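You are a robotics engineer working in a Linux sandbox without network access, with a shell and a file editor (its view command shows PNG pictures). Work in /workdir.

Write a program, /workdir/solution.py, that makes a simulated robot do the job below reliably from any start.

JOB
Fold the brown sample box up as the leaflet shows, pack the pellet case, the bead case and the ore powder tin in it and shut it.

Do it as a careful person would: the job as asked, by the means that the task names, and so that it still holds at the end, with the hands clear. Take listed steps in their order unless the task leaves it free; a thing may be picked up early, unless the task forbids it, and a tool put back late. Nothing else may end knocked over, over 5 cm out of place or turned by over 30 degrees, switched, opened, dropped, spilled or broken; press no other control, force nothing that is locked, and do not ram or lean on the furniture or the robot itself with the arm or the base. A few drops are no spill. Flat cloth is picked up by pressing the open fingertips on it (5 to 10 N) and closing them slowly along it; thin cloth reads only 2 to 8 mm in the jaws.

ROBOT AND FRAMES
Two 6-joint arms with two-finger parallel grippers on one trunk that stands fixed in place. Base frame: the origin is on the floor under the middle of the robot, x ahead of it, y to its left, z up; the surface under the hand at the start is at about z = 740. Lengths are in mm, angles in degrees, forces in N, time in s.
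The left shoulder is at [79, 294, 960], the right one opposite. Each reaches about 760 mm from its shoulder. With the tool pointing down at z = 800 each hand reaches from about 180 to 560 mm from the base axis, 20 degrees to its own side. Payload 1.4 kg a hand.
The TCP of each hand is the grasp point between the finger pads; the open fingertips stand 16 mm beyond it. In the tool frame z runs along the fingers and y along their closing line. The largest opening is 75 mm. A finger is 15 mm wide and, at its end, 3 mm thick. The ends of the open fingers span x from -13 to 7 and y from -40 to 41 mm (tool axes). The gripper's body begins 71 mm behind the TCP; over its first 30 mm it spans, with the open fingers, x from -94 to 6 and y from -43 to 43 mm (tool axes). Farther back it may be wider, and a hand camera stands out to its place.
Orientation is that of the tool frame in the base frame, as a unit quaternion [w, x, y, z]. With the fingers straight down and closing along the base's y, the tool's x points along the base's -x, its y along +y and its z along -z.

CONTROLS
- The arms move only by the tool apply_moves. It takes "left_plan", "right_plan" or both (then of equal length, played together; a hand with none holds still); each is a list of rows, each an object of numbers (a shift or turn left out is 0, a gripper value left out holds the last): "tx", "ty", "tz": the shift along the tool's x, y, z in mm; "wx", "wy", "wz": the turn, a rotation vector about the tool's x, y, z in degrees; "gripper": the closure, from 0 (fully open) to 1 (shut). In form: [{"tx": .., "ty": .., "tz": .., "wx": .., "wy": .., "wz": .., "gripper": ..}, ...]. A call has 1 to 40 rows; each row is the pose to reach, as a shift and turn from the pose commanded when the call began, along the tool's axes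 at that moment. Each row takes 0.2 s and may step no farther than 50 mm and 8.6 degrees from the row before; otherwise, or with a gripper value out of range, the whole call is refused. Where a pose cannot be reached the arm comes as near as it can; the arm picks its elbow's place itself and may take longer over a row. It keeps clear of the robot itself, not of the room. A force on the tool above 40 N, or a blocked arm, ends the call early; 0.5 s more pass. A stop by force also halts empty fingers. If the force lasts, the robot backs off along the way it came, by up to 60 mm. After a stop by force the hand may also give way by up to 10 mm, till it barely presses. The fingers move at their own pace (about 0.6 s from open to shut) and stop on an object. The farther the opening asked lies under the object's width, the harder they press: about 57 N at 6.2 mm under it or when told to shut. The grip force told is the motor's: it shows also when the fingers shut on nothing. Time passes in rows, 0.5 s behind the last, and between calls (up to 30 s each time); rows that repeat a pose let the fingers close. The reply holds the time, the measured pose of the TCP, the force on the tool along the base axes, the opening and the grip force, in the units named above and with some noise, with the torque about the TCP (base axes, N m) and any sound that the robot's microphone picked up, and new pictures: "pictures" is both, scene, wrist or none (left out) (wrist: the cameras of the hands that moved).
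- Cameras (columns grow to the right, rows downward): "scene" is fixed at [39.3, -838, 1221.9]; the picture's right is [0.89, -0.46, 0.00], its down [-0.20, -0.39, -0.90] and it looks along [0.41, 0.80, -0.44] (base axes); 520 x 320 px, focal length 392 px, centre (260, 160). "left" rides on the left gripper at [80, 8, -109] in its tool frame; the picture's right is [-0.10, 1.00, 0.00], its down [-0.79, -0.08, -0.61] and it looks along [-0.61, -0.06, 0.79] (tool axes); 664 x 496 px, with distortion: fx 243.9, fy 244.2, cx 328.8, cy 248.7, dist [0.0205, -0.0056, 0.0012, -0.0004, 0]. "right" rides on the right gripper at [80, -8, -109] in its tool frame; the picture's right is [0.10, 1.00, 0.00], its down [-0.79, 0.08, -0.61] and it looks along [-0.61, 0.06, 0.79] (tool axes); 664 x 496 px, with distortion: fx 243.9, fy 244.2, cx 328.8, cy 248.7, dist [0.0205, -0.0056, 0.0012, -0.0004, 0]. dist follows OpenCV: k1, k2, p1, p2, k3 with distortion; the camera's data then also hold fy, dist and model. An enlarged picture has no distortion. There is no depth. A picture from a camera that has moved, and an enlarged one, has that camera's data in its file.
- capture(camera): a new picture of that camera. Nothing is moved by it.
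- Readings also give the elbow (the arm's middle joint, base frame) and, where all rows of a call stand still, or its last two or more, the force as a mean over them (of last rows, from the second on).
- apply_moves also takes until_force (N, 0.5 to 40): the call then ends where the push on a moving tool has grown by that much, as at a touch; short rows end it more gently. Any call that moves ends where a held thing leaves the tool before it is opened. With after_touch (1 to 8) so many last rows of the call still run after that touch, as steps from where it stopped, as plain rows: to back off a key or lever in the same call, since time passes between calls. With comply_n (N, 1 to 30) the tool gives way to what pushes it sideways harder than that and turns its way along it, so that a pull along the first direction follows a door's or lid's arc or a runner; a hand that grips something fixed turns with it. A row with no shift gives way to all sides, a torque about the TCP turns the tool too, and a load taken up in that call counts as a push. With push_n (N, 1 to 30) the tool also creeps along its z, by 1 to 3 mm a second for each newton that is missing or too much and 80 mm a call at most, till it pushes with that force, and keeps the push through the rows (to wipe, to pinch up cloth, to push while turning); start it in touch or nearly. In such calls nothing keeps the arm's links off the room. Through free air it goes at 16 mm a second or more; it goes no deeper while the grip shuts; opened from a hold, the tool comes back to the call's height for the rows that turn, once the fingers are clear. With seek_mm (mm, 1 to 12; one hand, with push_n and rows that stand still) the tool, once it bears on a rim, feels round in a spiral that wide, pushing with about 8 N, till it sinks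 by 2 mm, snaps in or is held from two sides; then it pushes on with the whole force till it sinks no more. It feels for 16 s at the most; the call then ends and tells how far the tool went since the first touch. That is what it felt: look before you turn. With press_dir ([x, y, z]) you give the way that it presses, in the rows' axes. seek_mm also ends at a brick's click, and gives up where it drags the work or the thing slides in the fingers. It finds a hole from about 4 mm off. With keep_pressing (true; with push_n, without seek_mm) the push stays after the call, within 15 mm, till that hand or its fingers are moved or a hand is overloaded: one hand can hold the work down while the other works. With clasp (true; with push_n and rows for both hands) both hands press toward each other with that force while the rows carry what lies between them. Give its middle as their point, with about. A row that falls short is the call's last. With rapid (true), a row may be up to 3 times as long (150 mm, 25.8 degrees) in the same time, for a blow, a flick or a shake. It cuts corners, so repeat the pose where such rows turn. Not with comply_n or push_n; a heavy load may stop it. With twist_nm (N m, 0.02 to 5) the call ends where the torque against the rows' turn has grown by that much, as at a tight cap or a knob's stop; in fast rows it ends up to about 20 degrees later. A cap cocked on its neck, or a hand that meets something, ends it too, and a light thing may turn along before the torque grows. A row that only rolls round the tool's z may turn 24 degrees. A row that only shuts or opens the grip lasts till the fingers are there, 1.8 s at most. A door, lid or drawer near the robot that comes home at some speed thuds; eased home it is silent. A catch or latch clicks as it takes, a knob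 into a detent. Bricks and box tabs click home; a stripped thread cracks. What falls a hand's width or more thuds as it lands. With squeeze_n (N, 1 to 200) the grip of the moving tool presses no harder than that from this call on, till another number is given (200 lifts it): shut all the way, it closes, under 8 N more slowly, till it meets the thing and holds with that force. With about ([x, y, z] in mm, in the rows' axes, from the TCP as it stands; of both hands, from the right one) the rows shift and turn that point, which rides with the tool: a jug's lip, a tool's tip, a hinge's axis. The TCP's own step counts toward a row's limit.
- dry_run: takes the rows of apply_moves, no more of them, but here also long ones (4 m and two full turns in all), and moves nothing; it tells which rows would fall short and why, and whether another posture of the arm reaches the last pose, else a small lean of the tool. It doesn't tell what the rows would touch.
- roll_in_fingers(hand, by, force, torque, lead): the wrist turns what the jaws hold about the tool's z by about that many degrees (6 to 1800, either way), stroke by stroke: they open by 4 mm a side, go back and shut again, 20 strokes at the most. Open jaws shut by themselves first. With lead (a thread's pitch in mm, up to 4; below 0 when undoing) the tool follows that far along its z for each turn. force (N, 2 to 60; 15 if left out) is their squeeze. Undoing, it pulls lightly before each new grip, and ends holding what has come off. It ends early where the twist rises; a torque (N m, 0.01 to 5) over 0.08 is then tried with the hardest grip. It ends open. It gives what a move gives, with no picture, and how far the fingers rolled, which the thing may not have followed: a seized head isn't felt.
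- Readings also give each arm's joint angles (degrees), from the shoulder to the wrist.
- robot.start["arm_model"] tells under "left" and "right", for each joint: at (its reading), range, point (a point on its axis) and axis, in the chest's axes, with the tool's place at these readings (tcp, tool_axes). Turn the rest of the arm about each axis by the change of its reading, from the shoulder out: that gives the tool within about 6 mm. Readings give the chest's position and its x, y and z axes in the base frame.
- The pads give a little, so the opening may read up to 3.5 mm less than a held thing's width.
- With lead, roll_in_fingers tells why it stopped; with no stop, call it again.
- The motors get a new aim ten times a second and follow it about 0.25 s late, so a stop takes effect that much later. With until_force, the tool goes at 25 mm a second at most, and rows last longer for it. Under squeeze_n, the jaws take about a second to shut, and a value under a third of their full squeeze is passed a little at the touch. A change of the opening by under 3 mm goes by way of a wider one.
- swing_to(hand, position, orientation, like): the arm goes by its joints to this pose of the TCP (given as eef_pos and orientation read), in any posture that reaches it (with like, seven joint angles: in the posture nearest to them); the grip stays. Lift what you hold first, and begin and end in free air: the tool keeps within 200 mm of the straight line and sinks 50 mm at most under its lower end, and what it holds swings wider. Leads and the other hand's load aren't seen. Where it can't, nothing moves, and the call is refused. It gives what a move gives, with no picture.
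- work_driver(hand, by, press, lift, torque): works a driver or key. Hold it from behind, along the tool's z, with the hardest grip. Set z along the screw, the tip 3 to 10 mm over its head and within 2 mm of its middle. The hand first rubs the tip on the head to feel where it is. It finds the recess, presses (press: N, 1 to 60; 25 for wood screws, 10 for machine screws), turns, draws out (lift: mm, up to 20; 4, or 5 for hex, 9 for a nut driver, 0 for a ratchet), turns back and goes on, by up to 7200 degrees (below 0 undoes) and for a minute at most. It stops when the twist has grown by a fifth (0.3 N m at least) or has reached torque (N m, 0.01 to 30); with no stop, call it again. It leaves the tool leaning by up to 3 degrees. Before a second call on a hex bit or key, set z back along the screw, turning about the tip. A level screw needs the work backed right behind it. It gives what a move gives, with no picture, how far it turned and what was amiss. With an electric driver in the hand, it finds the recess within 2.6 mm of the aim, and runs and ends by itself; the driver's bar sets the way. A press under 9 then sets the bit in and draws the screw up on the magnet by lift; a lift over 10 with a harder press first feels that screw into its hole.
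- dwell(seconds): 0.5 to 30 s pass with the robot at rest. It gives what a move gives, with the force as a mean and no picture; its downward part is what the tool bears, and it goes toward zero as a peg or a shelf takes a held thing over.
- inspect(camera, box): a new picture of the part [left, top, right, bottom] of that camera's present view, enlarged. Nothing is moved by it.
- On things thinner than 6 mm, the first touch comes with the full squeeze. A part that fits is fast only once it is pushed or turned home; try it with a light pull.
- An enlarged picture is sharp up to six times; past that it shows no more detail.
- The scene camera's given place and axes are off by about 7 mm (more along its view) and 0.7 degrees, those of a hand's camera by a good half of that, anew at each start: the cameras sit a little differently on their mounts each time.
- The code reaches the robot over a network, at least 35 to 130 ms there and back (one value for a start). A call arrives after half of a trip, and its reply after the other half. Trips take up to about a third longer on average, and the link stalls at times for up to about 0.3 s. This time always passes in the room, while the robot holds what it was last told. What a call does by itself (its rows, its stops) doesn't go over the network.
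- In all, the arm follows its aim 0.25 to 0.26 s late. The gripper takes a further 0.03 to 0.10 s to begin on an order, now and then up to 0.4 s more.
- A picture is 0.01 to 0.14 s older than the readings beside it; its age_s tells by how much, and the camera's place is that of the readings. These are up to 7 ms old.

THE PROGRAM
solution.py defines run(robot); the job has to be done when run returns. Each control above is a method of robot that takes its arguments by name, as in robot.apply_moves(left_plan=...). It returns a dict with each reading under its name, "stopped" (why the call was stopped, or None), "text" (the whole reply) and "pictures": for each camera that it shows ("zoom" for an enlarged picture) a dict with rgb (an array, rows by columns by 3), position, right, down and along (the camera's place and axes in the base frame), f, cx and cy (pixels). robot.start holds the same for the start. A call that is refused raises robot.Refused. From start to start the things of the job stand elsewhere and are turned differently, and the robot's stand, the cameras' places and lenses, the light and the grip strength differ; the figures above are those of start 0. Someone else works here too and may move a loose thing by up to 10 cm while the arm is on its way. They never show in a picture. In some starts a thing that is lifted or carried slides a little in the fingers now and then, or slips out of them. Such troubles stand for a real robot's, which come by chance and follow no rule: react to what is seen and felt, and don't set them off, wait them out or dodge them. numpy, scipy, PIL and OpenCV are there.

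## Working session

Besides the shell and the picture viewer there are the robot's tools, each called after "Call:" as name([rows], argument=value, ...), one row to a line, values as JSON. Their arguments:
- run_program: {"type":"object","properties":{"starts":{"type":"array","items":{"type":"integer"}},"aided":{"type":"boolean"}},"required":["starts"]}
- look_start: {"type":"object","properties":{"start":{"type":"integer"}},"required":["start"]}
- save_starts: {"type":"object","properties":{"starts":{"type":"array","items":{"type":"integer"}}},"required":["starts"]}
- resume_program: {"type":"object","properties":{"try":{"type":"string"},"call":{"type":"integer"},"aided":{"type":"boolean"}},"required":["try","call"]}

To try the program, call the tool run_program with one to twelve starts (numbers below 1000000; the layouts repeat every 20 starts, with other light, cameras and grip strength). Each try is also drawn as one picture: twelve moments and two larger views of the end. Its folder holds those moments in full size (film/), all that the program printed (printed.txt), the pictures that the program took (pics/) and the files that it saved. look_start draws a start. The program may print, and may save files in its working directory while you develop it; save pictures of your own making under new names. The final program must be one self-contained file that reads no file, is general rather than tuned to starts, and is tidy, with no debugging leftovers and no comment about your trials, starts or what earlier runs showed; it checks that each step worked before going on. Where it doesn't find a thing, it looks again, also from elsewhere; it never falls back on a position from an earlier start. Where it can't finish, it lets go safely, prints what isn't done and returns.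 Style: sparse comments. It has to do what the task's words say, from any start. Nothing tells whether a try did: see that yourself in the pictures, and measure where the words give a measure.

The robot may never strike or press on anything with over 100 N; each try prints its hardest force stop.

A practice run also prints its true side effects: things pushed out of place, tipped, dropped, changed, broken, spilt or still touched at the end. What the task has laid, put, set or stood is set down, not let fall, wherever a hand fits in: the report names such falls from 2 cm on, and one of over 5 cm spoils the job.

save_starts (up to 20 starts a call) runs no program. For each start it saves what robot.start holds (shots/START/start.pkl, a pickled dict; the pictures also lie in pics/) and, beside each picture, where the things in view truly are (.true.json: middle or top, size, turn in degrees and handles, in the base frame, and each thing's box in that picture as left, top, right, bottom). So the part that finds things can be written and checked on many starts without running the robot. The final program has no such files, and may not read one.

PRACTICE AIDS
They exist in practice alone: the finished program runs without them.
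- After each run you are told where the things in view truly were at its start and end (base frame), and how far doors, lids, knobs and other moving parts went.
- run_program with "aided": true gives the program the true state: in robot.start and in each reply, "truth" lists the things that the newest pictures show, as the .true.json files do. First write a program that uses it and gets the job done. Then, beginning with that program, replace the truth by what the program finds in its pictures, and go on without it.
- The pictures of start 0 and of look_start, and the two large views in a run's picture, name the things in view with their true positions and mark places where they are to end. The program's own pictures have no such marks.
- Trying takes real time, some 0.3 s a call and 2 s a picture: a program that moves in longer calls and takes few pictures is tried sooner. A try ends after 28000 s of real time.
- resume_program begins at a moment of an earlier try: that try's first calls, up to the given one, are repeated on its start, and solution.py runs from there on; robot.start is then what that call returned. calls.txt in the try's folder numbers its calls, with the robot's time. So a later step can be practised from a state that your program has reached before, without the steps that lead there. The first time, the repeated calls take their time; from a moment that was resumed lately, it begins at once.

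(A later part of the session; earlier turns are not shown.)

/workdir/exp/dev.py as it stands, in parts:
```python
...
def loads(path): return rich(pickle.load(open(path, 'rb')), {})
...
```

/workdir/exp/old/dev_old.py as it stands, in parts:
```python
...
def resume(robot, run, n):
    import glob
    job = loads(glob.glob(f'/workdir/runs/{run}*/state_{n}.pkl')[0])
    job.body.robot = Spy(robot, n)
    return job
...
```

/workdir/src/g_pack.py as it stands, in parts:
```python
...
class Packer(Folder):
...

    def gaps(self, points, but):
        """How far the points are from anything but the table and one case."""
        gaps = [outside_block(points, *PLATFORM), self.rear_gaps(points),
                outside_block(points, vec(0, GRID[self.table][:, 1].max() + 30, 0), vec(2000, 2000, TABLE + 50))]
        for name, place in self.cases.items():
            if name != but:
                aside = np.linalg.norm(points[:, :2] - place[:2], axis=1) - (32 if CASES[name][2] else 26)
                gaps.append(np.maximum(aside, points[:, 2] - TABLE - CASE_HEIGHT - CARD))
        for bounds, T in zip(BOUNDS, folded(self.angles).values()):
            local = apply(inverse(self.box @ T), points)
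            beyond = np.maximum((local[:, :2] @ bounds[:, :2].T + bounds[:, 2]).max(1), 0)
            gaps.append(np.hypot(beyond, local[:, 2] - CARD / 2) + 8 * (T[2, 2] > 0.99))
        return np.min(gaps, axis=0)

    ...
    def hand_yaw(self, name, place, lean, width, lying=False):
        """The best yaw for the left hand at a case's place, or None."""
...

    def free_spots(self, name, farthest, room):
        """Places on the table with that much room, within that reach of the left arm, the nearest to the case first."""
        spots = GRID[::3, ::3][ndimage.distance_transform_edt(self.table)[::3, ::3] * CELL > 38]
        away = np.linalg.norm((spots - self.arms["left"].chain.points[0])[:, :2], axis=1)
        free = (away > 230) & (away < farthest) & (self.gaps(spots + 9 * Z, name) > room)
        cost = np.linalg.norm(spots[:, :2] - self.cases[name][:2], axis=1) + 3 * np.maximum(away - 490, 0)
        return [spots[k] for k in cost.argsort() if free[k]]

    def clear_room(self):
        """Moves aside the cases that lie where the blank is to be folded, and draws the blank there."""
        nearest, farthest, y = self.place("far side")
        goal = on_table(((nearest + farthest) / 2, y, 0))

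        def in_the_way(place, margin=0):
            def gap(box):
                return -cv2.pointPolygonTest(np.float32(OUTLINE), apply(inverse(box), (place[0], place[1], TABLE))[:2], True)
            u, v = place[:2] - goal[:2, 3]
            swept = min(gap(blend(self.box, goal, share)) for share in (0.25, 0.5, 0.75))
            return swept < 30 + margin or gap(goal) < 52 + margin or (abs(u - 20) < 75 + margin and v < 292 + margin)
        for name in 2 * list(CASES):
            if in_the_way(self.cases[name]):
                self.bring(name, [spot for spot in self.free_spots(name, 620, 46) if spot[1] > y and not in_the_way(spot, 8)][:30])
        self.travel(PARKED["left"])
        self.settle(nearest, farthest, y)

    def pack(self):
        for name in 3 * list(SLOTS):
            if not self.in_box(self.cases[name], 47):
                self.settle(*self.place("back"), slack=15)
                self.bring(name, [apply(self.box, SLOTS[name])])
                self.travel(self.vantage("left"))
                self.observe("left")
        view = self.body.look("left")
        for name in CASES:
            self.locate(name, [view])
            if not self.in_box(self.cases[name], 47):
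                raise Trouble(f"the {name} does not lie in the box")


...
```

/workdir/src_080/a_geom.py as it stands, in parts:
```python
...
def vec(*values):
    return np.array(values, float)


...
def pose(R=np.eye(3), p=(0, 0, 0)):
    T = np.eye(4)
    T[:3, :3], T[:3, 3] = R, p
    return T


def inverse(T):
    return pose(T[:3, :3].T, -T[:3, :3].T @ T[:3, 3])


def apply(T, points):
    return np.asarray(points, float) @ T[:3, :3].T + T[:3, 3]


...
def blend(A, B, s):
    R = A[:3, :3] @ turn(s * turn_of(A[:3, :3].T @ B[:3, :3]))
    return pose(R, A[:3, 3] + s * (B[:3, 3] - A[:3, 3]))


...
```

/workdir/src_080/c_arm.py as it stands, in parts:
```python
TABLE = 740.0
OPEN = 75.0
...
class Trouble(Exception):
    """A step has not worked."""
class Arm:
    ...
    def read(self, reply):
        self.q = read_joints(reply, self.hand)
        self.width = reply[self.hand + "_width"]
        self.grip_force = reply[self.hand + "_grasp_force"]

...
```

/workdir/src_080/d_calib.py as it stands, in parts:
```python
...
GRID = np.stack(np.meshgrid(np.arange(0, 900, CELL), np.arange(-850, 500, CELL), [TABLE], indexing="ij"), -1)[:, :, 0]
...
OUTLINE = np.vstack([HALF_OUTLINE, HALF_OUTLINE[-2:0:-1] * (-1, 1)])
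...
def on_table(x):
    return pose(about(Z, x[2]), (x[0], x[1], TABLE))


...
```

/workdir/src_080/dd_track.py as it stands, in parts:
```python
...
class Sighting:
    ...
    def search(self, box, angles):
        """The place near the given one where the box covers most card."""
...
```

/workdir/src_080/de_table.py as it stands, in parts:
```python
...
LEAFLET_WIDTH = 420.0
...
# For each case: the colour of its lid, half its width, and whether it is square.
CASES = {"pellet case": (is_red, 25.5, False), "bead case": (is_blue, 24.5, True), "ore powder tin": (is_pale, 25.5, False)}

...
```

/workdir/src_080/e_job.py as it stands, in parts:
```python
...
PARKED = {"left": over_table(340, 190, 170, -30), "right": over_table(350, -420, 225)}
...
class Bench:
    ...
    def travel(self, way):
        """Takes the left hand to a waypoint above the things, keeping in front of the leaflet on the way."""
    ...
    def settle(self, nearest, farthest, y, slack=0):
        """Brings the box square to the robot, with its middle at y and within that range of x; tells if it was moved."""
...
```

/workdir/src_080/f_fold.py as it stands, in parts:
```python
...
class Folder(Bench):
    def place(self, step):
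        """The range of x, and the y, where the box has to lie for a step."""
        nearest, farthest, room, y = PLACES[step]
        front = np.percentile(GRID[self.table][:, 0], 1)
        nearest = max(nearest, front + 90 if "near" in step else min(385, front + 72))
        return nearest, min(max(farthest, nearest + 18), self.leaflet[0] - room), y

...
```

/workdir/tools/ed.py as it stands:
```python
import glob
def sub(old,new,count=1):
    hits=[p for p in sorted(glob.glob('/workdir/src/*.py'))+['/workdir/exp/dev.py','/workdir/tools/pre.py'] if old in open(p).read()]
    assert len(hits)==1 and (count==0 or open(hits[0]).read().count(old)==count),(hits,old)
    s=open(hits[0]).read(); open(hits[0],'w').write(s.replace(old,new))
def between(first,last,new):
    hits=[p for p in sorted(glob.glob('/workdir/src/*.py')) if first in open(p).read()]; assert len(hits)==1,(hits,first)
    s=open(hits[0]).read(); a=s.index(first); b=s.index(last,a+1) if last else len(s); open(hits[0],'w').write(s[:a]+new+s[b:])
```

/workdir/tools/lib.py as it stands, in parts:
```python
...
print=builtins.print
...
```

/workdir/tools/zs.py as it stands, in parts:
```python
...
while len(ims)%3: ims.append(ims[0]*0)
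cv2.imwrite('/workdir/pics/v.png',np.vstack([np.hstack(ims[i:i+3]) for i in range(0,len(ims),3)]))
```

```bash
cd /workdir && cat src/de_table.py | sed -n 1,50p; cat tools/lib.py | head -20; cat > tools/map.py <<'E'
import sys; sys.path.insert(0,'tools')
from lib import *
ims=[]
for a in sys.argv[1:]:
    run,n=a.split('/'); job=loads(glob.glob(f'runs/{run}*/state_{n}.pkl')[0])
    im=np.full((600,700,3),255,np.uint8); P=lambda p:(int(550-p[1]),int(740-p[0]))
    for p in GRID[job.table]: cv2.circle(im,P(p),3,(220,220,220),-1)
    nearest,farthest,y=job.place('far side'); goal=on_table(((nearest+farthest)/2,y,0))
    for B,c in((job.box,(0,120,200)),(goal,(0,0,200))):
        cv2.polylines(im,[np.int32([P(p) for p in apply(B,np.pad(np.array(OUTLINE,float),((0,0),(0,1))))])],True,c)
    cv2.rectangle(im,P(goal[:2,3]+(-55,0)),P(goal[:2,3]+(95,292)),(200,0,200))
    cases=job.cases; job.cases={'ore powder tin':cases['ore powder tin']}
    for s in job.free_spots('ore powder tin',620,46): cv2.circle(im,P(s),1,(0,150,0),-1)
    for p in cases.values(): cv2.circle(im,P(p),26,(200,0,0),2)
    cv2.line(im,P(job.leaflet[:2]+(0,LEAFLET_WIDTH/2)),P(job.leaflet[:2]-(0,LEAFLET_WIDTH/2)),(0,0,0),2)
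    for x in range(200,800,100): cv2.putText(im,str(x),P((x,545)),0,.4,(0,0,0))
    for y in range(-100,600,100): cv2.putText(im,str(y),P((150,y)),0,.4,(0,0,0))
    ims.append(im)
cv2.imwrite('pics/v.png',np.hstack(ims))
E
python3 tools/map.py 081_start67/20 067_start47/20
```

```text
CASE_HEIGHT = 18.0
LEAFLET_WIDTH = 420.0
LEAFLET_DEPTH = 140.0
LEAFLET_LEAN = 25.0


def is_red(rgb):
    return rgb[..., 0] > 1.9 * rgb[..., 1:].max(-1) + 3


def is_blue(rgb):
    return (rgb[..., 2] > 1.6 * rgb[..., 0] + 3) & (rgb[..., 2] > 1.2 * rgb[..., 1])


def is_pale(rgb):
    return (rgb.max(-1) < 1.25 * rgb.min(-1)) & (rgb[..., 1] > 35) & ~is_table(rgb)


# For each case: the colour of its lid, half its width, and whether it is square.
CASES = {"pellet case": (is_red, 25.5, False), "bead case": (is_blue, 24.5, True), "ore powder tin": (is_pale, 25.5, False)}


def case_rim(name, places, margin):
    """For each place (x, y, yaw), points that far outside the case and the normals there, as complex numbers."""
    _, half, square = CASES[name]
    rim = np.exp(1j * np.radians(np.arange(5, 360, 10)))
    normals = 1j ** np.round(np.angle(rim) / (np.pi / 2)) if square else rim
    rim = normals * (half + margin + 1j * half * np.angle(rim / normals))
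    turns = np.exp(1j * np.radians(places[:, 2:]))
    return places[:, :1] + 1j * places[:, 1:2] + turns * rim, turns * normals


def find_case(name, view):
    """A score up to 1, and the place (x, y, yaw) where the picture best shows the case."""
    own, ground = np.float32(CASES[name][0](view.soft)), np.float32(is_table(view.soft) | is_card(view.soft))
    other = np.float32(is_red(view.soft) | is_blue(view.soft)) * (1 - own)

    def share(image, places, margin, outline=True):
        flat, normals = case_rim(name, places, margin)
        low = outline & (((complex(*view.pose[:2, 3]) - flat) / normals).real > 0)
        return view.sample(image, np.stack([flat.real, flat.imag, TABLE + np.where(low, 2, CASE_HEIGHT)], -1)).mean(1)

    def score(places, slack):
        lid = np.minimum(1, 1.5 * share(own, places, -4, False)) - share(other, places, -4, False)
        return lid * share(ground, places, slack) - share(own, places, slack) / 2 - share(ground, places, -14, False)
    places = GRID[ndimage.uniform_filter(view.sample(own, GRID + CASE_HEIGHT * Z), 11) > 0.12] * (1, 1, 0)
    places = places[np.linalg.norm(places[:, :2] - view.pose[:2, 3], axis=1) < 2 * (view.pose[2, 3] - TABLE)]
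    if not len(places):
import glob
for f in sorted(glob.glob('/workdir/src/*.py'))+['/workdir/exp/dev.py']: exec(compile(open(f).read(),f,'exec'))
print=builtins.print
def start(s): return pickle.load(open(f'/workdir/shots/{s}/start.pkl','rb'))
def things(s):
    th={}
    for c in ['scene','right','left']:
        for t in json.load(open(f'/workdir/shots/{s}/pics/000_{c}.true.json'))['things']: th[t['name'].replace('brown sample ','')]=t
    return th
log=print
def gap_arms(a,b):
    return (np.linalg.norm(a[0][:,None]-b[0][None],axis=2)-a[1][:,None]-b[1][None]).min()
def gap_platform(a):
    return (outside_block(a[0],vec(-200,-440,790),vec(160,440,850))-a[1]).min()
def gap_leaflet(a,L):
    b=a[0]-L
    return (np.minimum(155-b[:,0],np.maximum(b@vec(-cos(25),0,sin(25)),np.abs(b[:,1])-210))-a[1]-18*(a[1]==42)).min()
```

View /workdir/pics/v.png

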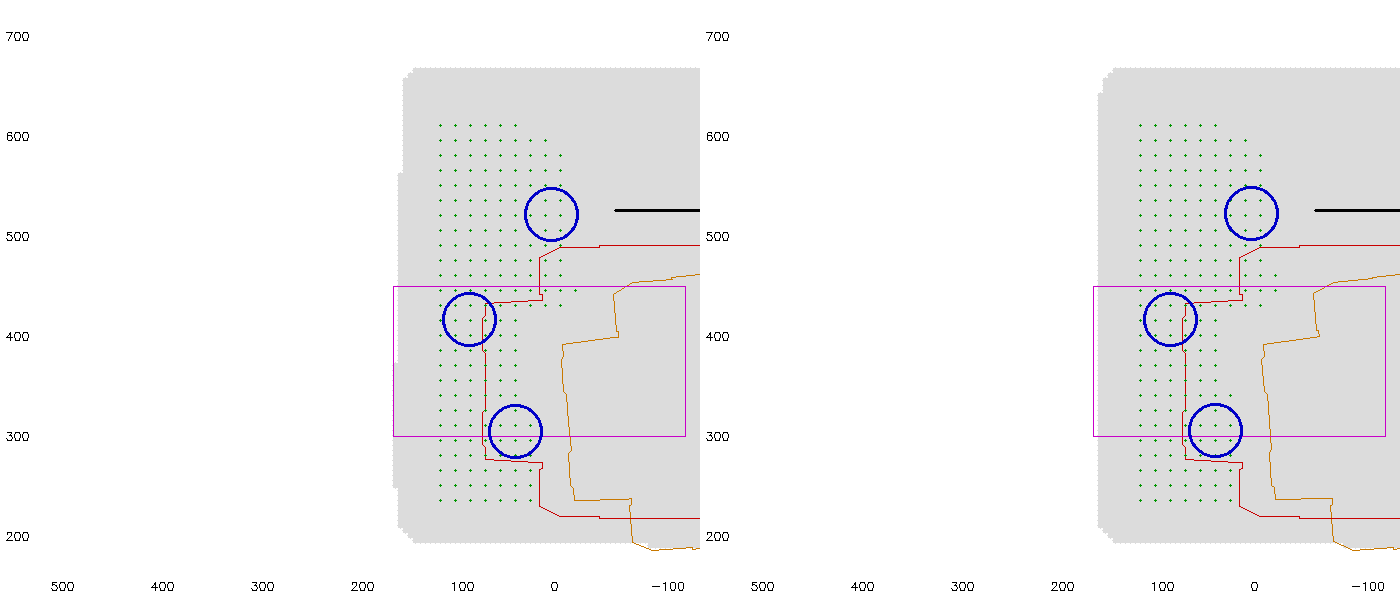

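```bash
cd /workdir && grep -E "case|tin" runs/067_start47/out.txt | head -14 | cut -c1-70; cat > tools/park.py <<'E'
import sys; sys.path.insert(0,'tools')
from lib import *
for a in sys.argv[1:]:
    job=loads(glob.glob(f'runs/{a}*/state_20.pkl')[0])
    nearest,farthest,y=job.place('far side'); goal=on_table(((nearest+farthest)/2,y,0))
    def in_the_way(place, margin=0):
        def gap(box): return -cv2.pointPolygonTest(np.float32(OUTLINE), apply(inverse(box), (place[0], place[1], TABLE))[:2], True)
        u, v = place[:2] - goal[:2, 3]
        swept = min(gap(blend(job.box, goal, share)) for share in (0.25, 0.5, 0.75))
        return swept < 30 + margin or gap(goal) < 52 + margin or (abs(u - 20) < 75 + margin and v < 292 + margin)
    n='ore powder tin'; k=sum(map(in_the_way,job.cases.values())); job.cases={n:job.cases[n]}
    S={tuple(s[:2].round()):s for s in job.free_spots(n,620,46) if s[1]>y and not in_the_way(s,0)}
    print(a,'in way',k,'spots',len(S)); t=time.time()
    if len(S)>110: continue
    ys=sorted({p[1] for p in S},reverse=True); print('    ',*[f'{v:3.0f}' for v in ys])
    for x in sorted({p[0] for p in S},reverse=True):
        def mark(s):
            if s is None: return '   '
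            c=''.join(ch if job.hand_yaw(n,s,lean,64) is not None else '-' for ch,lean in(('a',18),('b',30)))
            return c+('*' if in_the_way(s,8) else ' ')
        print(f'{x:4.0f}',*[mark(S.get((x,v))) for v in ys])
    print(time.time()-t)
E
python3 tools/park.py 081_start67 081_start79 081_start76
```

```text
#20 t30 pellet case [309.6  34.4   0. ] e [-21.4   0.4] uv [ -4.2 253.
#20 t30 bead case [420.8  80.   30. ] e [-20.2  -2. ] uv [110.2 290.6]
#20 t30 ore powder tin [526.4  -1.    0. ] e [-22.6  -1. ] uv [209.2 2
#23 t42 pellet case [308.4  34.2   0. ] e [-22.6   0.2] uv [ -5.4 253.
#30 t56 pellet case [489.  111.4   0. ] e [-24.   -0.6] uv [180.6 316.
#34 t62 bead case [418.6  81.4  30. ] e [-22.4  -0.6] uv [108.1 292.2]
#41 t76 bead case [553.   76.4 -24. ] e [-19.   -3.6] uv [241.7 276.7]
#46 t85 ore powder tin [526.4   0.2   0. ] e [-22.6   0.2] uv [209.3 2
#53 t99 ore powder tin [552.8 -11.6   0. ] e [-23.2  -2.6] uv [234.7 1
#411 t837 pellet case [490.4 109.4   0. ] e [-22.6  -2.6] uv [102.8 21
#418 t852 pellet case [350.6 -62.8   0. ] e [-20.4  -0.8] uv [-34.3  3
#425 t864 bead case [552.4  75.  -24. ] e [-19.6  -5. ] uv [163.5 176.
#432 t881 bead case [ 385.  -133.6   37.5] e [-23.   -5.6] uv [ -0.5 -
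#439 t891 ore powder tin [552.6 -12.4   0. ] e [-23.4  -3.4] uv [165.8
081_start67 in way 3 spots 66
     110  95  80  65  50  35  20   5 -10
 615 --  --  --  --  -b  --             
 600 -b  -b  -b  -b  -b  -b  -b  -b     
 585 -b  -b  -b  -b  -b  -b  -b  -b  -- 
 570 ab  ab  ab  ab  -b  -b  -b  -b  -b 
 555 ab  ab  ab  ab  ab  ab  -b  -b  -b 
 540 ab  ab  ab  ab  ab  ab  ab*        
 525 ab  ab  ab  ab  ab*                
 510 ab  ab  ab  ab                     
 495 ab  ab  ab  ab*                    
 480 ab  ab*                            
 465 ab*                                
 255 ab*                                
 240 --                                 
6.01482081413269
081_start79 in way 2 spots 58
     110  95  80  65  50  35  20   5 -10 -25
 645 -b  -b                                 
 630 -b  -b  -b  -b                         
 615 -b  -b  -b  -b  -b  -b                 
 600 -b  -b  -b  -b  -b  -b  -b  -b         
 585 ab  ab  ab  -b  -b  -b  -b  -b         
 570 ab  ab  ab  ab  ab  -b  -b  -b* -b* -b*
 555 ab  ab  ab  ab  ab  ab*                
 540 ab  ab  ab  ab  ab*                    
 525 ab  ab  ab  ab*                        
 510 ab  ab  ab* ab*                        
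 495 ab*                                    
6.725569009780884Traceback (most recent call last):
  File "/workdir/tools/park.py", line 4, in <module>
    job=loads(glob.glob(f'runs/{a}*/state_20.pkl')[0])
              ~~~~~~~~~~~~~~~~~~~~~~~~~~~~~~~~~~~~^^^
IndexError: list index out of range
```

```bash
cd /workdir && PYTHONPATH=tools python3 - <<'E'
from ed import *
sub('''    def gaps(self, points, but):
        """How far the points are from anything but the table and one case."""''','''    def gaps(self, points, *but):
        """How far the points are from anything but the table and the named cases."""''')
sub('            if name != but:\n','            if name not in but:\n')
sub('def free_spots(self, name, farthest, room):','def free_spots(self, name, farthest, room, gone=()):')
sub('(self.gaps(spots + 9 * Z, name) > room)','(self.gaps(spots + 9 * Z, name, *gone) > room)')
between('    def clear_room(self):','    def pack(self):','''    def set_aside(self, name, allowed, waiting):
        """Takes a case to an allowed spot that leaves room for the other cases that are waiting for one."""
        now, later = (list(filter(allowed, self.free_spots(name, 620, 46 - self.attempt, gone))) for gone in ((), waiting))
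        now.sort(key=lambda spot: -min(8 * len(waiting) ** 2, (np.linalg.norm(later - spot, axis=1) > 85).sum()))
        if all(self.hand_yaw(name, spot, lean, 64) is None for spot in now[:30] for lean in (18, 30)):
            raise Trouble(f"there is no room for the {name}")
        self.bring(name, now[:30])

    def clear_room(self):
        """Moves aside the cases that lie where the blank is to be folded, and draws the blank there."""
        nearest, farthest, y = self.place("far side")
        goal = on_table(((nearest + farthest) / 2, y, 0))

        def clearance(place):
            def gap(box):
                return -cv2.pointPolygonTest(np.float32(OUTLINE), apply(inverse(box), (place[0], place[1], TABLE))[:2], True)
            u, v = place[:2] - goal[:2, 3]
            swept = min(gap(blend(self.box, goal, share)) for share in (0.25, 0.5, 0.75))
            return min(swept - 30, gap(goal) - 52, max(abs(u - 20) - 75, v - 292)) + 2 * self.attempt
        for name in 2 * list(CASES):
            in_the_way = {other for other, place in self.cases.items() if clearance(place) < 0}
            if name in in_the_way:
                self.set_aside(name, lambda spot: spot[1] > y and clearance(spot) > 8, in_the_way - {name})
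        self.travel(PARKED["left"])
        self.settle(nearest, farthest, y)

''')
E
cat > tools/park2.py <<'E'
import sys; sys.path.insert(0,'tools')
from lib import *
rng=np.random.default_rng(0)
def bring(self,name,spots):
    for lean in (18,30):
        for s in spots:
            if self.hand_yaw(name,s,lean,64) is not None:
                pick=[l for l in (18,30,40,48) if self.hand_yaw(name,self.cases[name],l,OPEN,True) is not None][:1]
                self.cases[name]=vec(*(s[:2]+rng.normal(0,3,2)),rng.uniform(0,90)); print(' ',name[:4],pick,s[:2],lean,end=''); return
Packer.bring=bring; Packer.travel=Packer.settle=lambda *a:None
for a in sys.argv[2:]:
  for k in range(int(sys.argv[1])):
    d=glob.glob(f'runs/{a}*')[0]; n=re.search(r'== clear_room #(\d+)',open(d+'/out.txt').read())[1]
    job=loads(f'{d}/state_{n}.pkl')
    if k:
        sh=vec(*rng.uniform(-7,7,2),0); job.leaflet=job.leaflet+sh; job.box=pose(p=sh)@job.box; job.cases={n:p+sh for n,p in job.cases.items()}
        job.table=np.roll(job.table,rng.integers(-1,2,2),(0,1))
    print(a,end='')
    for job.attempt in range(6):
        try: job.clear_room(); break
        except Trouble as t: print(' !',end='')
    print()
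E
python3 tools/park2.py 10 081_start67 081_start79; python3 tools/park2.py 1 081_start6{1,4,6} 081_start7{0,4,6} 081_start8{3,9} 081_start9{2,7} 078_start6{0,2,5,8} 078_start7{1,3,5,8}
```

```text
081_start67  pell [18] [495. 110.] 18  bead [18] [570. 110.] 18  ore  [30] [540.  35.] 18
081_start67  pell [18] [510. 110.] 18  bead [18] [570.  80.] 18 !  ore  [30] [555. -10.] 30
081_start67  pell [18] [495. 110.] 18  bead [18] [555.  65.] 18 ! ! !  ore  [30] [570. -10.] 30
081_start67  pell [18] [510. 110.] 18  bead [18] [570.  65.] 18 ! ! ! !  ore  [30] [255. 110.] 18
081_start67  pell [18] [510. 110.] 18  bead [18] [570.  65.] 18 ! ! !  ore  [18] [555. -10.] 30
081_start67  pell [18] [510. 110.] 18  bead [18] [570.  65.] 18 !  ore  [30] [555. -10.] 30
081_start67  pell [18] [270. 125.] 18  bead [18] [480. 110.] 18  ore  [30] [525.  50.] 18
081_start67  pell [18] [270. 125.] 18  bead [18] [480. 110.] 18  ore  [30] [540.  50.] 18
081_start67  pell [18] [270. 125.] 18  bead [18] [480. 110.] 18  ore  [30] [540.  50.] 18
081_start67  pell [18] [270. 125.] 18  bead [18] [480. 110.] 18  ore  [30] [540.  50.] 18
081_start79  pell [18] [510. 110.] 18  bead [18] [555.  50.] 18
081_start79  pell [18] [495. 110.] 18  bead [18] [555.  65.] 18
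081_start79  pell [18] [510. 110.] 18  bead [18] [555.  50.] 18
081_start79  pell [18] [510. 110.] 18  bead [18] [555.  50.] 18
081_start79  pell [18] [495. 110.] 18  bead [18] [555.  65.] 18
081_start79  pell [18] [510. 110.] 18  bead [18] [555.  50.] 18
081_start79  pell [18] [510. 110.] 18  bead [18] [555.  50.] 18
081_start79  pell [18] [495. 125.] 18  bead [18] [555.  65.] 18
081_start79  pell [18] [510. 110.] 18  bead [18] [555.  50.] 18
081_start79  pell [18] [495. 125.] 18  bead [18] [555.  65.] 18
081_start61
081_start64
081_start66
081_start70
081_start74  bead [18] [300. 140.] 18  ore  [18] [510.  95.] 18
081_start76  bead [18] [495.  80.] 18  ore  [18] [255. 125.] 18
081_start83
081_start89  pell [18] [390. 170.] 18  bead [18] [300. 140.] 18
081_start92  pell [18] [555.  50.] 18  bead [18] [615. 155.] 30
081_start97
078_start60
078_start62  pell [18] [435. 170.] 18  ore  [18] [495. 110.] 18
078_start65  pell [18] [465. 170.] 18
078_start68  pell [18] [465. 170.] 18
078_start71  pell [18] [510. 110.] 18  bead [18] [570. 155.] 18  ore  [18] [570.  65.] 18
078_start73  pell [18] [450. 125.] 18
078_start75  ore  [18] [450. 170.] 18
078_start78
```

```bash
cd /workdir && PYTHONPATH=tools python3 - <<'E'
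from ed import *
sub('-min(8 * len(waiting) ** 2,','-min(20 * len(waiting),')
E
python3 tools/park2.py 14 081_start67; python3 tools/park2.py 2 081_start7{4,6,9} 081_start89 081_start92 078_start62 078_start71
```

```text
081_start67  pell [18] [495. 110.] 18  bead [18] [570. 110.] 18  ore  [30] [540.  35.] 18
081_start67  pell [18] [510. 110.] 18  bead [18] [570.  80.] 18 !  ore  [30] [555. -10.] 30
081_start67  pell [18] [495. 110.] 18  bead [18] [555.  65.] 18 ! ! !  ore  [30] [570. -10.] 30
081_start67  pell [18] [510. 110.] 18  bead [18] [570.  65.] 18 ! ! ! !  ore  [30] [255. 110.] 18
081_start67  pell [18] [510. 110.] 18  bead [18] [570.  65.] 18 ! ! !  ore  [18] [555. -10.] 30
081_start67  pell [18] [510. 110.] 18  bead [18] [570.  65.] 18 !  ore  [30] [555. -10.] 30
081_start67  pell [18] [270. 125.] 18  bead [18] [480. 110.] 18  ore  [30] [525.  50.] 18
081_start67  pell [18] [270. 125.] 18  bead [18] [480. 110.] 18  ore  [30] [540.  50.] 18
081_start67  pell [18] [270. 125.] 18  bead [18] [480. 110.] 18  ore  [30] [540.  50.] 18
081_start67  pell [18] [270. 125.] 18  bead [18] [480. 110.] 18  ore  [30] [540.  50.] 18
081_start67  pell [18] [495. 110.] 18  bead [18] [600.  95.] 30  ore  [30] [540.  35.] 18
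081_start67  pell [18] [495. 110.] 18  bead [18] [570.  80.] 18  ore  [30] [555.   5.] 30
081_start67  pell [18] [510. 110.] 18  bead [18] [570.  65.] 18 ! ! !  ore  [30] [555. -10.] 30
081_start67  pell [18] [270. 125.] 18  bead [18] [480. 110.] 18  ore  [30] [540.  50.] 18
081_start74  bead [18] [300. 140.] 18  ore  [18] [510.  95.] 18
081_start74  bead [18] [300. 140.] 18  ore  [18] [510.  95.] 18
081_start76  bead [18] [495.  80.] 18  ore  [18] [255. 125.] 18
081_start76  bead [18] [495.  80.] 18  ore  [18] [465. 155.] 18
081_start79  pell [18] [510. 110.] 18  bead [18] [555.  50.] 18
081_start79  pell [18] [480. 125.] 18  bead [18] [540.  65.] 18
081_start89  pell [18] [390. 170.] 18  bead [18] [300. 140.] 18
081_start89  bead [18] [300. 140.] 18
081_start92  pell [18] [555.  50.] 18  bead [18] [615. 155.] 30
081_start92  pell [18] [555.  50.] 18  bead [18] [615. 155.] 30
078_start62  pell [18] [435. 170.] 18  ore  [18] [495. 110.] 18
078_start62  pell [18] [435. 170.] 18  ore  [18] [495. 110.] 18
078_start71  pell [18] [510. 110.] 18  bead [18] [570. 155.] 18  ore  [18] [570.  65.] 18
078_start71  pell [18] [510. 110.] 18  bead [18] [570. 155.] 18  ore  [18] [570.  65.] 18
```

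```bash
cd /workdir; ls; wc -l src/*.py; cat src/g_pack.py
```

```text
__pycache__
bak
exp
pics
runs
shots
solution.py
src
src_065
src_066
src_067
src_077
src_080
start0
tools
  114 src/a_geom.py
   52 src/b_view.py
  238 src/c_arm.py
   49 src/cb_box.py
  202 src/d_calib.py
  166 src/dd_track.py
   85 src/de_table.py
  187 src/e_job.py
  414 src/f_fold.py
  204 src/g_pack.py
 1711 total


SLOTS = {"pellet case": (-36, 31, 0), "bead case": (0, -36, 0), "ore powder tin": (36, 31, 0)}
PLATFORM = vec(-200, -470, 760), vec(190, 470, 880)  # the robot's own, with the margin that it keeps


def outside_block(points, low, high):
    return np.linalg.norm(np.maximum(np.maximum(low - points, points - high), 0), axis=1)


class Packer(Folder):
    def rear_gaps(self, points):
        """How far the points are from the leaflet and from the wall behind it."""
        behind = points - self.leaflet
        leaflet = np.maximum(behind @ vec(-cos(LEAFLET_LEAN), 0, sin(LEAFLET_LEAN)), np.abs(behind[:, 1]) - LEAFLET_WIDTH / 2)
        return np.minimum(leaflet - 5, LEAFLET_DEPTH - behind[:, 0])

    def gaps(self, points, *but):
        """How far the points are from anything but the table and the named cases."""
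        gaps = [outside_block(points, *PLATFORM), self.rear_gaps(points),
                outside_block(points, vec(0, GRID[self.table][:, 1].max() + 30, 0), vec(2000, 2000, TABLE + 50))]
        for name, place in self.cases.items():
            if name not in but:
                aside = np.linalg.norm(points[:, :2] - place[:2], axis=1) - (32 if CASES[name][2] else 26)
                gaps.append(np.maximum(aside, points[:, 2] - TABLE - CASE_HEIGHT - CARD))
        for bounds, T in zip(BOUNDS, folded(self.angles).values()):
            local = apply(inverse(self.box @ T), points)
            beyond = np.maximum((local[:, :2] @ bounds[:, :2].T + bounds[:, 2]).max(1), 0)
            gaps.append(np.hypot(beyond, local[:, 2] - CARD / 2) + 8 * (T[2, 2] > 0.99))
        return np.min(gaps, axis=0)

    def room(self, way, but):
        centres, radii = way.balls()
        return (self.gaps(centres, but) - radii).min()

    def bearing(self, place):
        """A place's distance and heading from the left arm's base."""
        away = place[:2] - self.arms["left"].chain.points[0][:2]
        return np.linalg.norm(away), np.degrees(np.arctan2(away[1], away[0]))

    def over_case(self, place, height, yaw, lean, width):
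        x, y = place[:2] + max(0, lean - 18) / 6 * vec(cos(yaw), sin(yaw))
        return over_table(x, y, height + CARD * self.in_box(place, 85), yaw, lean, width)

    def in_box(self, place, within):
        return np.abs(apply(inverse(self.box), (place[0], place[1], TABLE)) + 4 * Y).max() < within

    def hand_yaw(self, name, place, lean, width, lying=False):
        """The best yaw for the left hand at a case's place, or None."""
        arm, outward = self.arms["left"], self.bearing(place)[1]

        def merit(yaw):
            skew = abs((yaw - place[2] + 45) % 90 - 45) if lying and CASES[name][2] else 0
            gap = self.room(self.over_case(place, 6, yaw, lean, width), name)
            return min(gap, 14) - skew / 2 - abs(yaw - outward) / 25 if gap > 0 and skew < lean - 10 else -np.inf

        def reaches(yaw, height):
            q, miss = arm.joints_for(self.over_case(place, height, yaw, lean, width).T, vec(-outward, 50, 70, 60, 90, yaw - outward))
            return miss < 1 + height / 20 and self.rear_gaps(arm.chain.forward(q)[1][3:5]).min() > 70
        for value, yaw in sorted(((merit(yaw), yaw) for yaw in outward + np.arange(-104, 105, 4)), reverse=True):
            if value > -np.inf and reaches(yaw, 6) and reaches(yaw, 90):
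                return yaw
        return None

    def plan_carry(self, name, spots, leans):
        """The first of the spots to which the case can be taken: the spot, the hand's lean and its yaws here and there."""
        for lean in leans:
            here = self.hand_yaw(name, self.cases[name], lean, OPEN, lying=True)
            for spot in spots if here is not None else ():
                there = self.hand_yaw(name, spot, lean, 64)
                if there is not None:
                    return spot, lean, here, there
        return None

    def on_case(self, name, place):
        """The waypoint with the shut fingertips on a case's lid."""
        distance, heading = self.bearing(place)
        lean = np.interp(distance, (450, 620, 660, 710), (20, 38, 42, 52))
        ways = [Way(pose(R, (*place[:2], TABLE + CASE_HEIGHT + CARD * self.in_box(place, 85))), 0)
                for R in (aim(heading, lean), aim(heading, lean + 8, heading - 50), aim(-90, 22, 180))]
        return max(ways, key=lambda way: min(5, self.room(way, name)) - round(self.arms["left"].reach(way.T)[1]))

    def draw_near(self, name, spots):
        """Slides a case to one of the spots, with the fingertips pressed on its lid."""
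        here = vec(*self.cases[name][:2], TABLE)
        spot = max(spots, key=lambda spot: min(34, self.gaps(np.linspace(here, spot, 7)[1:] + 9 * Z, name).min()))
        first, last, pull = self.on_case(name, here), self.on_case(name, spot), 2 * unit(spot - here) - 5 * Z
        self.go("left", [first.moved(10 * Z), first.moved(force=-5 * Z), first.moved(force=pull), last.moved(force=pull),
                         last.moved(force=-3 * Z), last.moved(10 * Z), last.moved(72 * Z)])
        self.locate(name, [self.body.look("left")])

    def bring(self, name, spots):
        """Takes a case to one of the spots, if need be by way of a place within easy reach."""
        for _ in range(6):
            direct, expected = self.plan_carry(name, spots, (18, 30)), self.cases[name]
            handy = [spot for spot in self.free_spots(name, 540, 60 - 3 * self.attempt) if np.linalg.norm((spot - expected)[:2]) > 30][:60]
            handy = spots if self.locked and self.in_box(expected, 85) else handy
            if not direct and not handy:
                raise Trouble(f"there is no room for the {name}")
            plan = direct or self.plan_carry(name, handy, (30, 40, 48))
            hover = self.over_case(expected, 90, plan[2], plan[1], OPEN) if plan else self.on_case(name, expected).moved(72 * Z)
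            self.travel(hover)
            self.locate(name, [self.body.look("left")])
            if np.linalg.norm((self.cases[name] - expected)[:2]) < 10:
                if apart(self.arms["left"].way.T, hover.T)[0] > 6:
                    self.travel(hover)
                if plan:
                    self.carry(name, *plan)
                else:
                    self.draw_near(name, handy)
                if direct:
                    return
        raise Trouble(f"the hand does not get at the {name}")

    def carry(self, name, spot, lean, here, there):
        place = self.cases[name]
        self.go("left", [self.over_case(place, height, here, lean, OPEN) for height in (35, 6)])
        self.go("left", self.arms["left"].way.moved(width=0), hold=3, squeeze_n=30)
        self.check_grip("left", name, 42, 71)
        ends = [self.over_case(end, 0, yaw, lean, 0) for end, yaw in ((place, here), (spot, there))]
        corners = [way.T[:2, 3] for way in (ends[0], *map(self.short_of_leaflet, ends), ends[1])]
        covered = np.r_[0, np.cumsum(np.linalg.norm(np.diff(corners, axis=0), axis=1) + 1e-3)]
        route = []
        for share in np.linspace(0, 1, int(max(covered[-1] / 36, abs(there - here) / 10)) + 2):
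            x, y = (np.interp(share * covered[-1], covered, values) for values in np.transpose(corners))
            route.append(over_table(x, y, 76 if self.in_box((x, y), 185) else 34, here + share * (there - here), lean, 0))
        self.carrying = True
        self.go("left", route, speed=95)
        self.carrying = self.arms["left"].width > 42
        self.check_grip("left", name, 42, 71)
        down = self.over_case(spot, 5, there, lean, 0)
        self.go("left", down.moved(10 * Z))
        self.go("left", down.moved(force=-2 * Z), speed=11, hold=1)
        self.carrying = False
        opened = down.moved(2 * Z, min(OPEN, self.arms["left"].width + 14))
        self.go("left", [opened, opened, opened.moved(90 * Z)])
        self.locate(name, [self.body.look("left")])

    def free_spots(self, name, farthest, room, gone=()):
        """Places on the table with that much room, within that reach of the left arm, the nearest to the case first."""
        spots = GRID[::3, ::3][ndimage.distance_transform_edt(self.table)[::3, ::3] * CELL > 38]
        away = np.linalg.norm((spots - self.arms["left"].chain.points[0])[:, :2], axis=1)
        free = (away > 230) & (away < farthest) & (self.gaps(spots + 9 * Z, name, *gone) > room)
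        cost = np.linalg.norm(spots[:, :2] - self.cases[name][:2], axis=1) + 3 * np.maximum(away - 490, 0)
        return [spots[k] for k in cost.argsort() if free[k]]

    def set_aside(self, name, allowed, waiting):
        """Takes a case to an allowed spot that leaves room for the other cases that are waiting for one."""
        now, later = (list(filter(allowed, self.free_spots(name, 620, 46 - self.attempt, gone))) for gone in ((), waiting))
        now.sort(key=lambda spot: -min(20 * len(waiting), (np.linalg.norm(later - spot, axis=1) > 85).sum()))
        if all(self.hand_yaw(name, spot, lean, 64) is None for spot in now[:30] for lean in (18, 30)):
            raise Trouble(f"there is no room for the {name}")
        self.bring(name, now[:30])

    def clear_room(self):
        """Moves aside the cases that lie where the blank is to be folded, and draws the blank there."""
        nearest, farthest, y = self.place("far side")
        goal = on_table(((nearest + farthest) / 2, y, 0))

        def clearance(place):
            def gap(box):
                return -cv2.pointPolygonTest(np.float32(OUTLINE), apply(inverse(box), (place[0], place[1], TABLE))[:2], True)
            u, v = place[:2] - goal[:2, 3]
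            swept = min(gap(blend(self.box, goal, share)) for share in (0.25, 0.5, 0.75))
            return min(swept - 30, gap(goal) - 52, max(abs(u - 20) - 75, v - 292)) + 2 * self.attempt
        for name in 2 * list(CASES):
            in_the_way = {other for other, place in self.cases.items() if clearance(place) < 0}
            if name in in_the_way:
                self.set_aside(name, lambda spot: spot[1] > y and clearance(spot) > 8, in_the_way - {name})
        self.travel(PARKED["left"])
        self.settle(nearest, farthest, y)

    def pack(self):
        for name in 3 * list(SLOTS):
            if not self.in_box(self.cases[name], 47):
                self.settle(*self.place("back"), slack=15)
                self.bring(name, [apply(self.box, SLOTS[name])])
                self.travel(self.vantage("left"))
                self.observe("left")
        view = self.body.look("left")
        for name in CASES:
            self.locate(name, [view])
            if not self.in_box(self.cases[name], 47):
                raise Trouble(f"the {name} does not lie in the box")


def run(robot):
    job = Packer(robot)
    steps = {"finding the things": job.look_round, "making room": job.clear_room, "measuring the blank": job.look_closely,
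             "raising the sides": job.raise_sides, "folding the ears in": job.fold_ears, "locking the front wall": job.lock_front,
             "raising the wings and flap": job.raise_lid_rim, "raising the back wall": job.raise_back,
             "packing the cases": job.pack, "shutting the lid": job.shut_lid}
    for done, (title, step) in enumerate(steps.items()):
        for job.attempt in range(6):
            try:
                step()
                break
            except (Trouble, ValueError) as trouble:
                print(f"While {title}: {trouble}.")
                job.let_go()
        else:
            print("Not done:", ", ".join(list(steps)[done:]))
            return
    print("The box is folded, packed and shut.")
```

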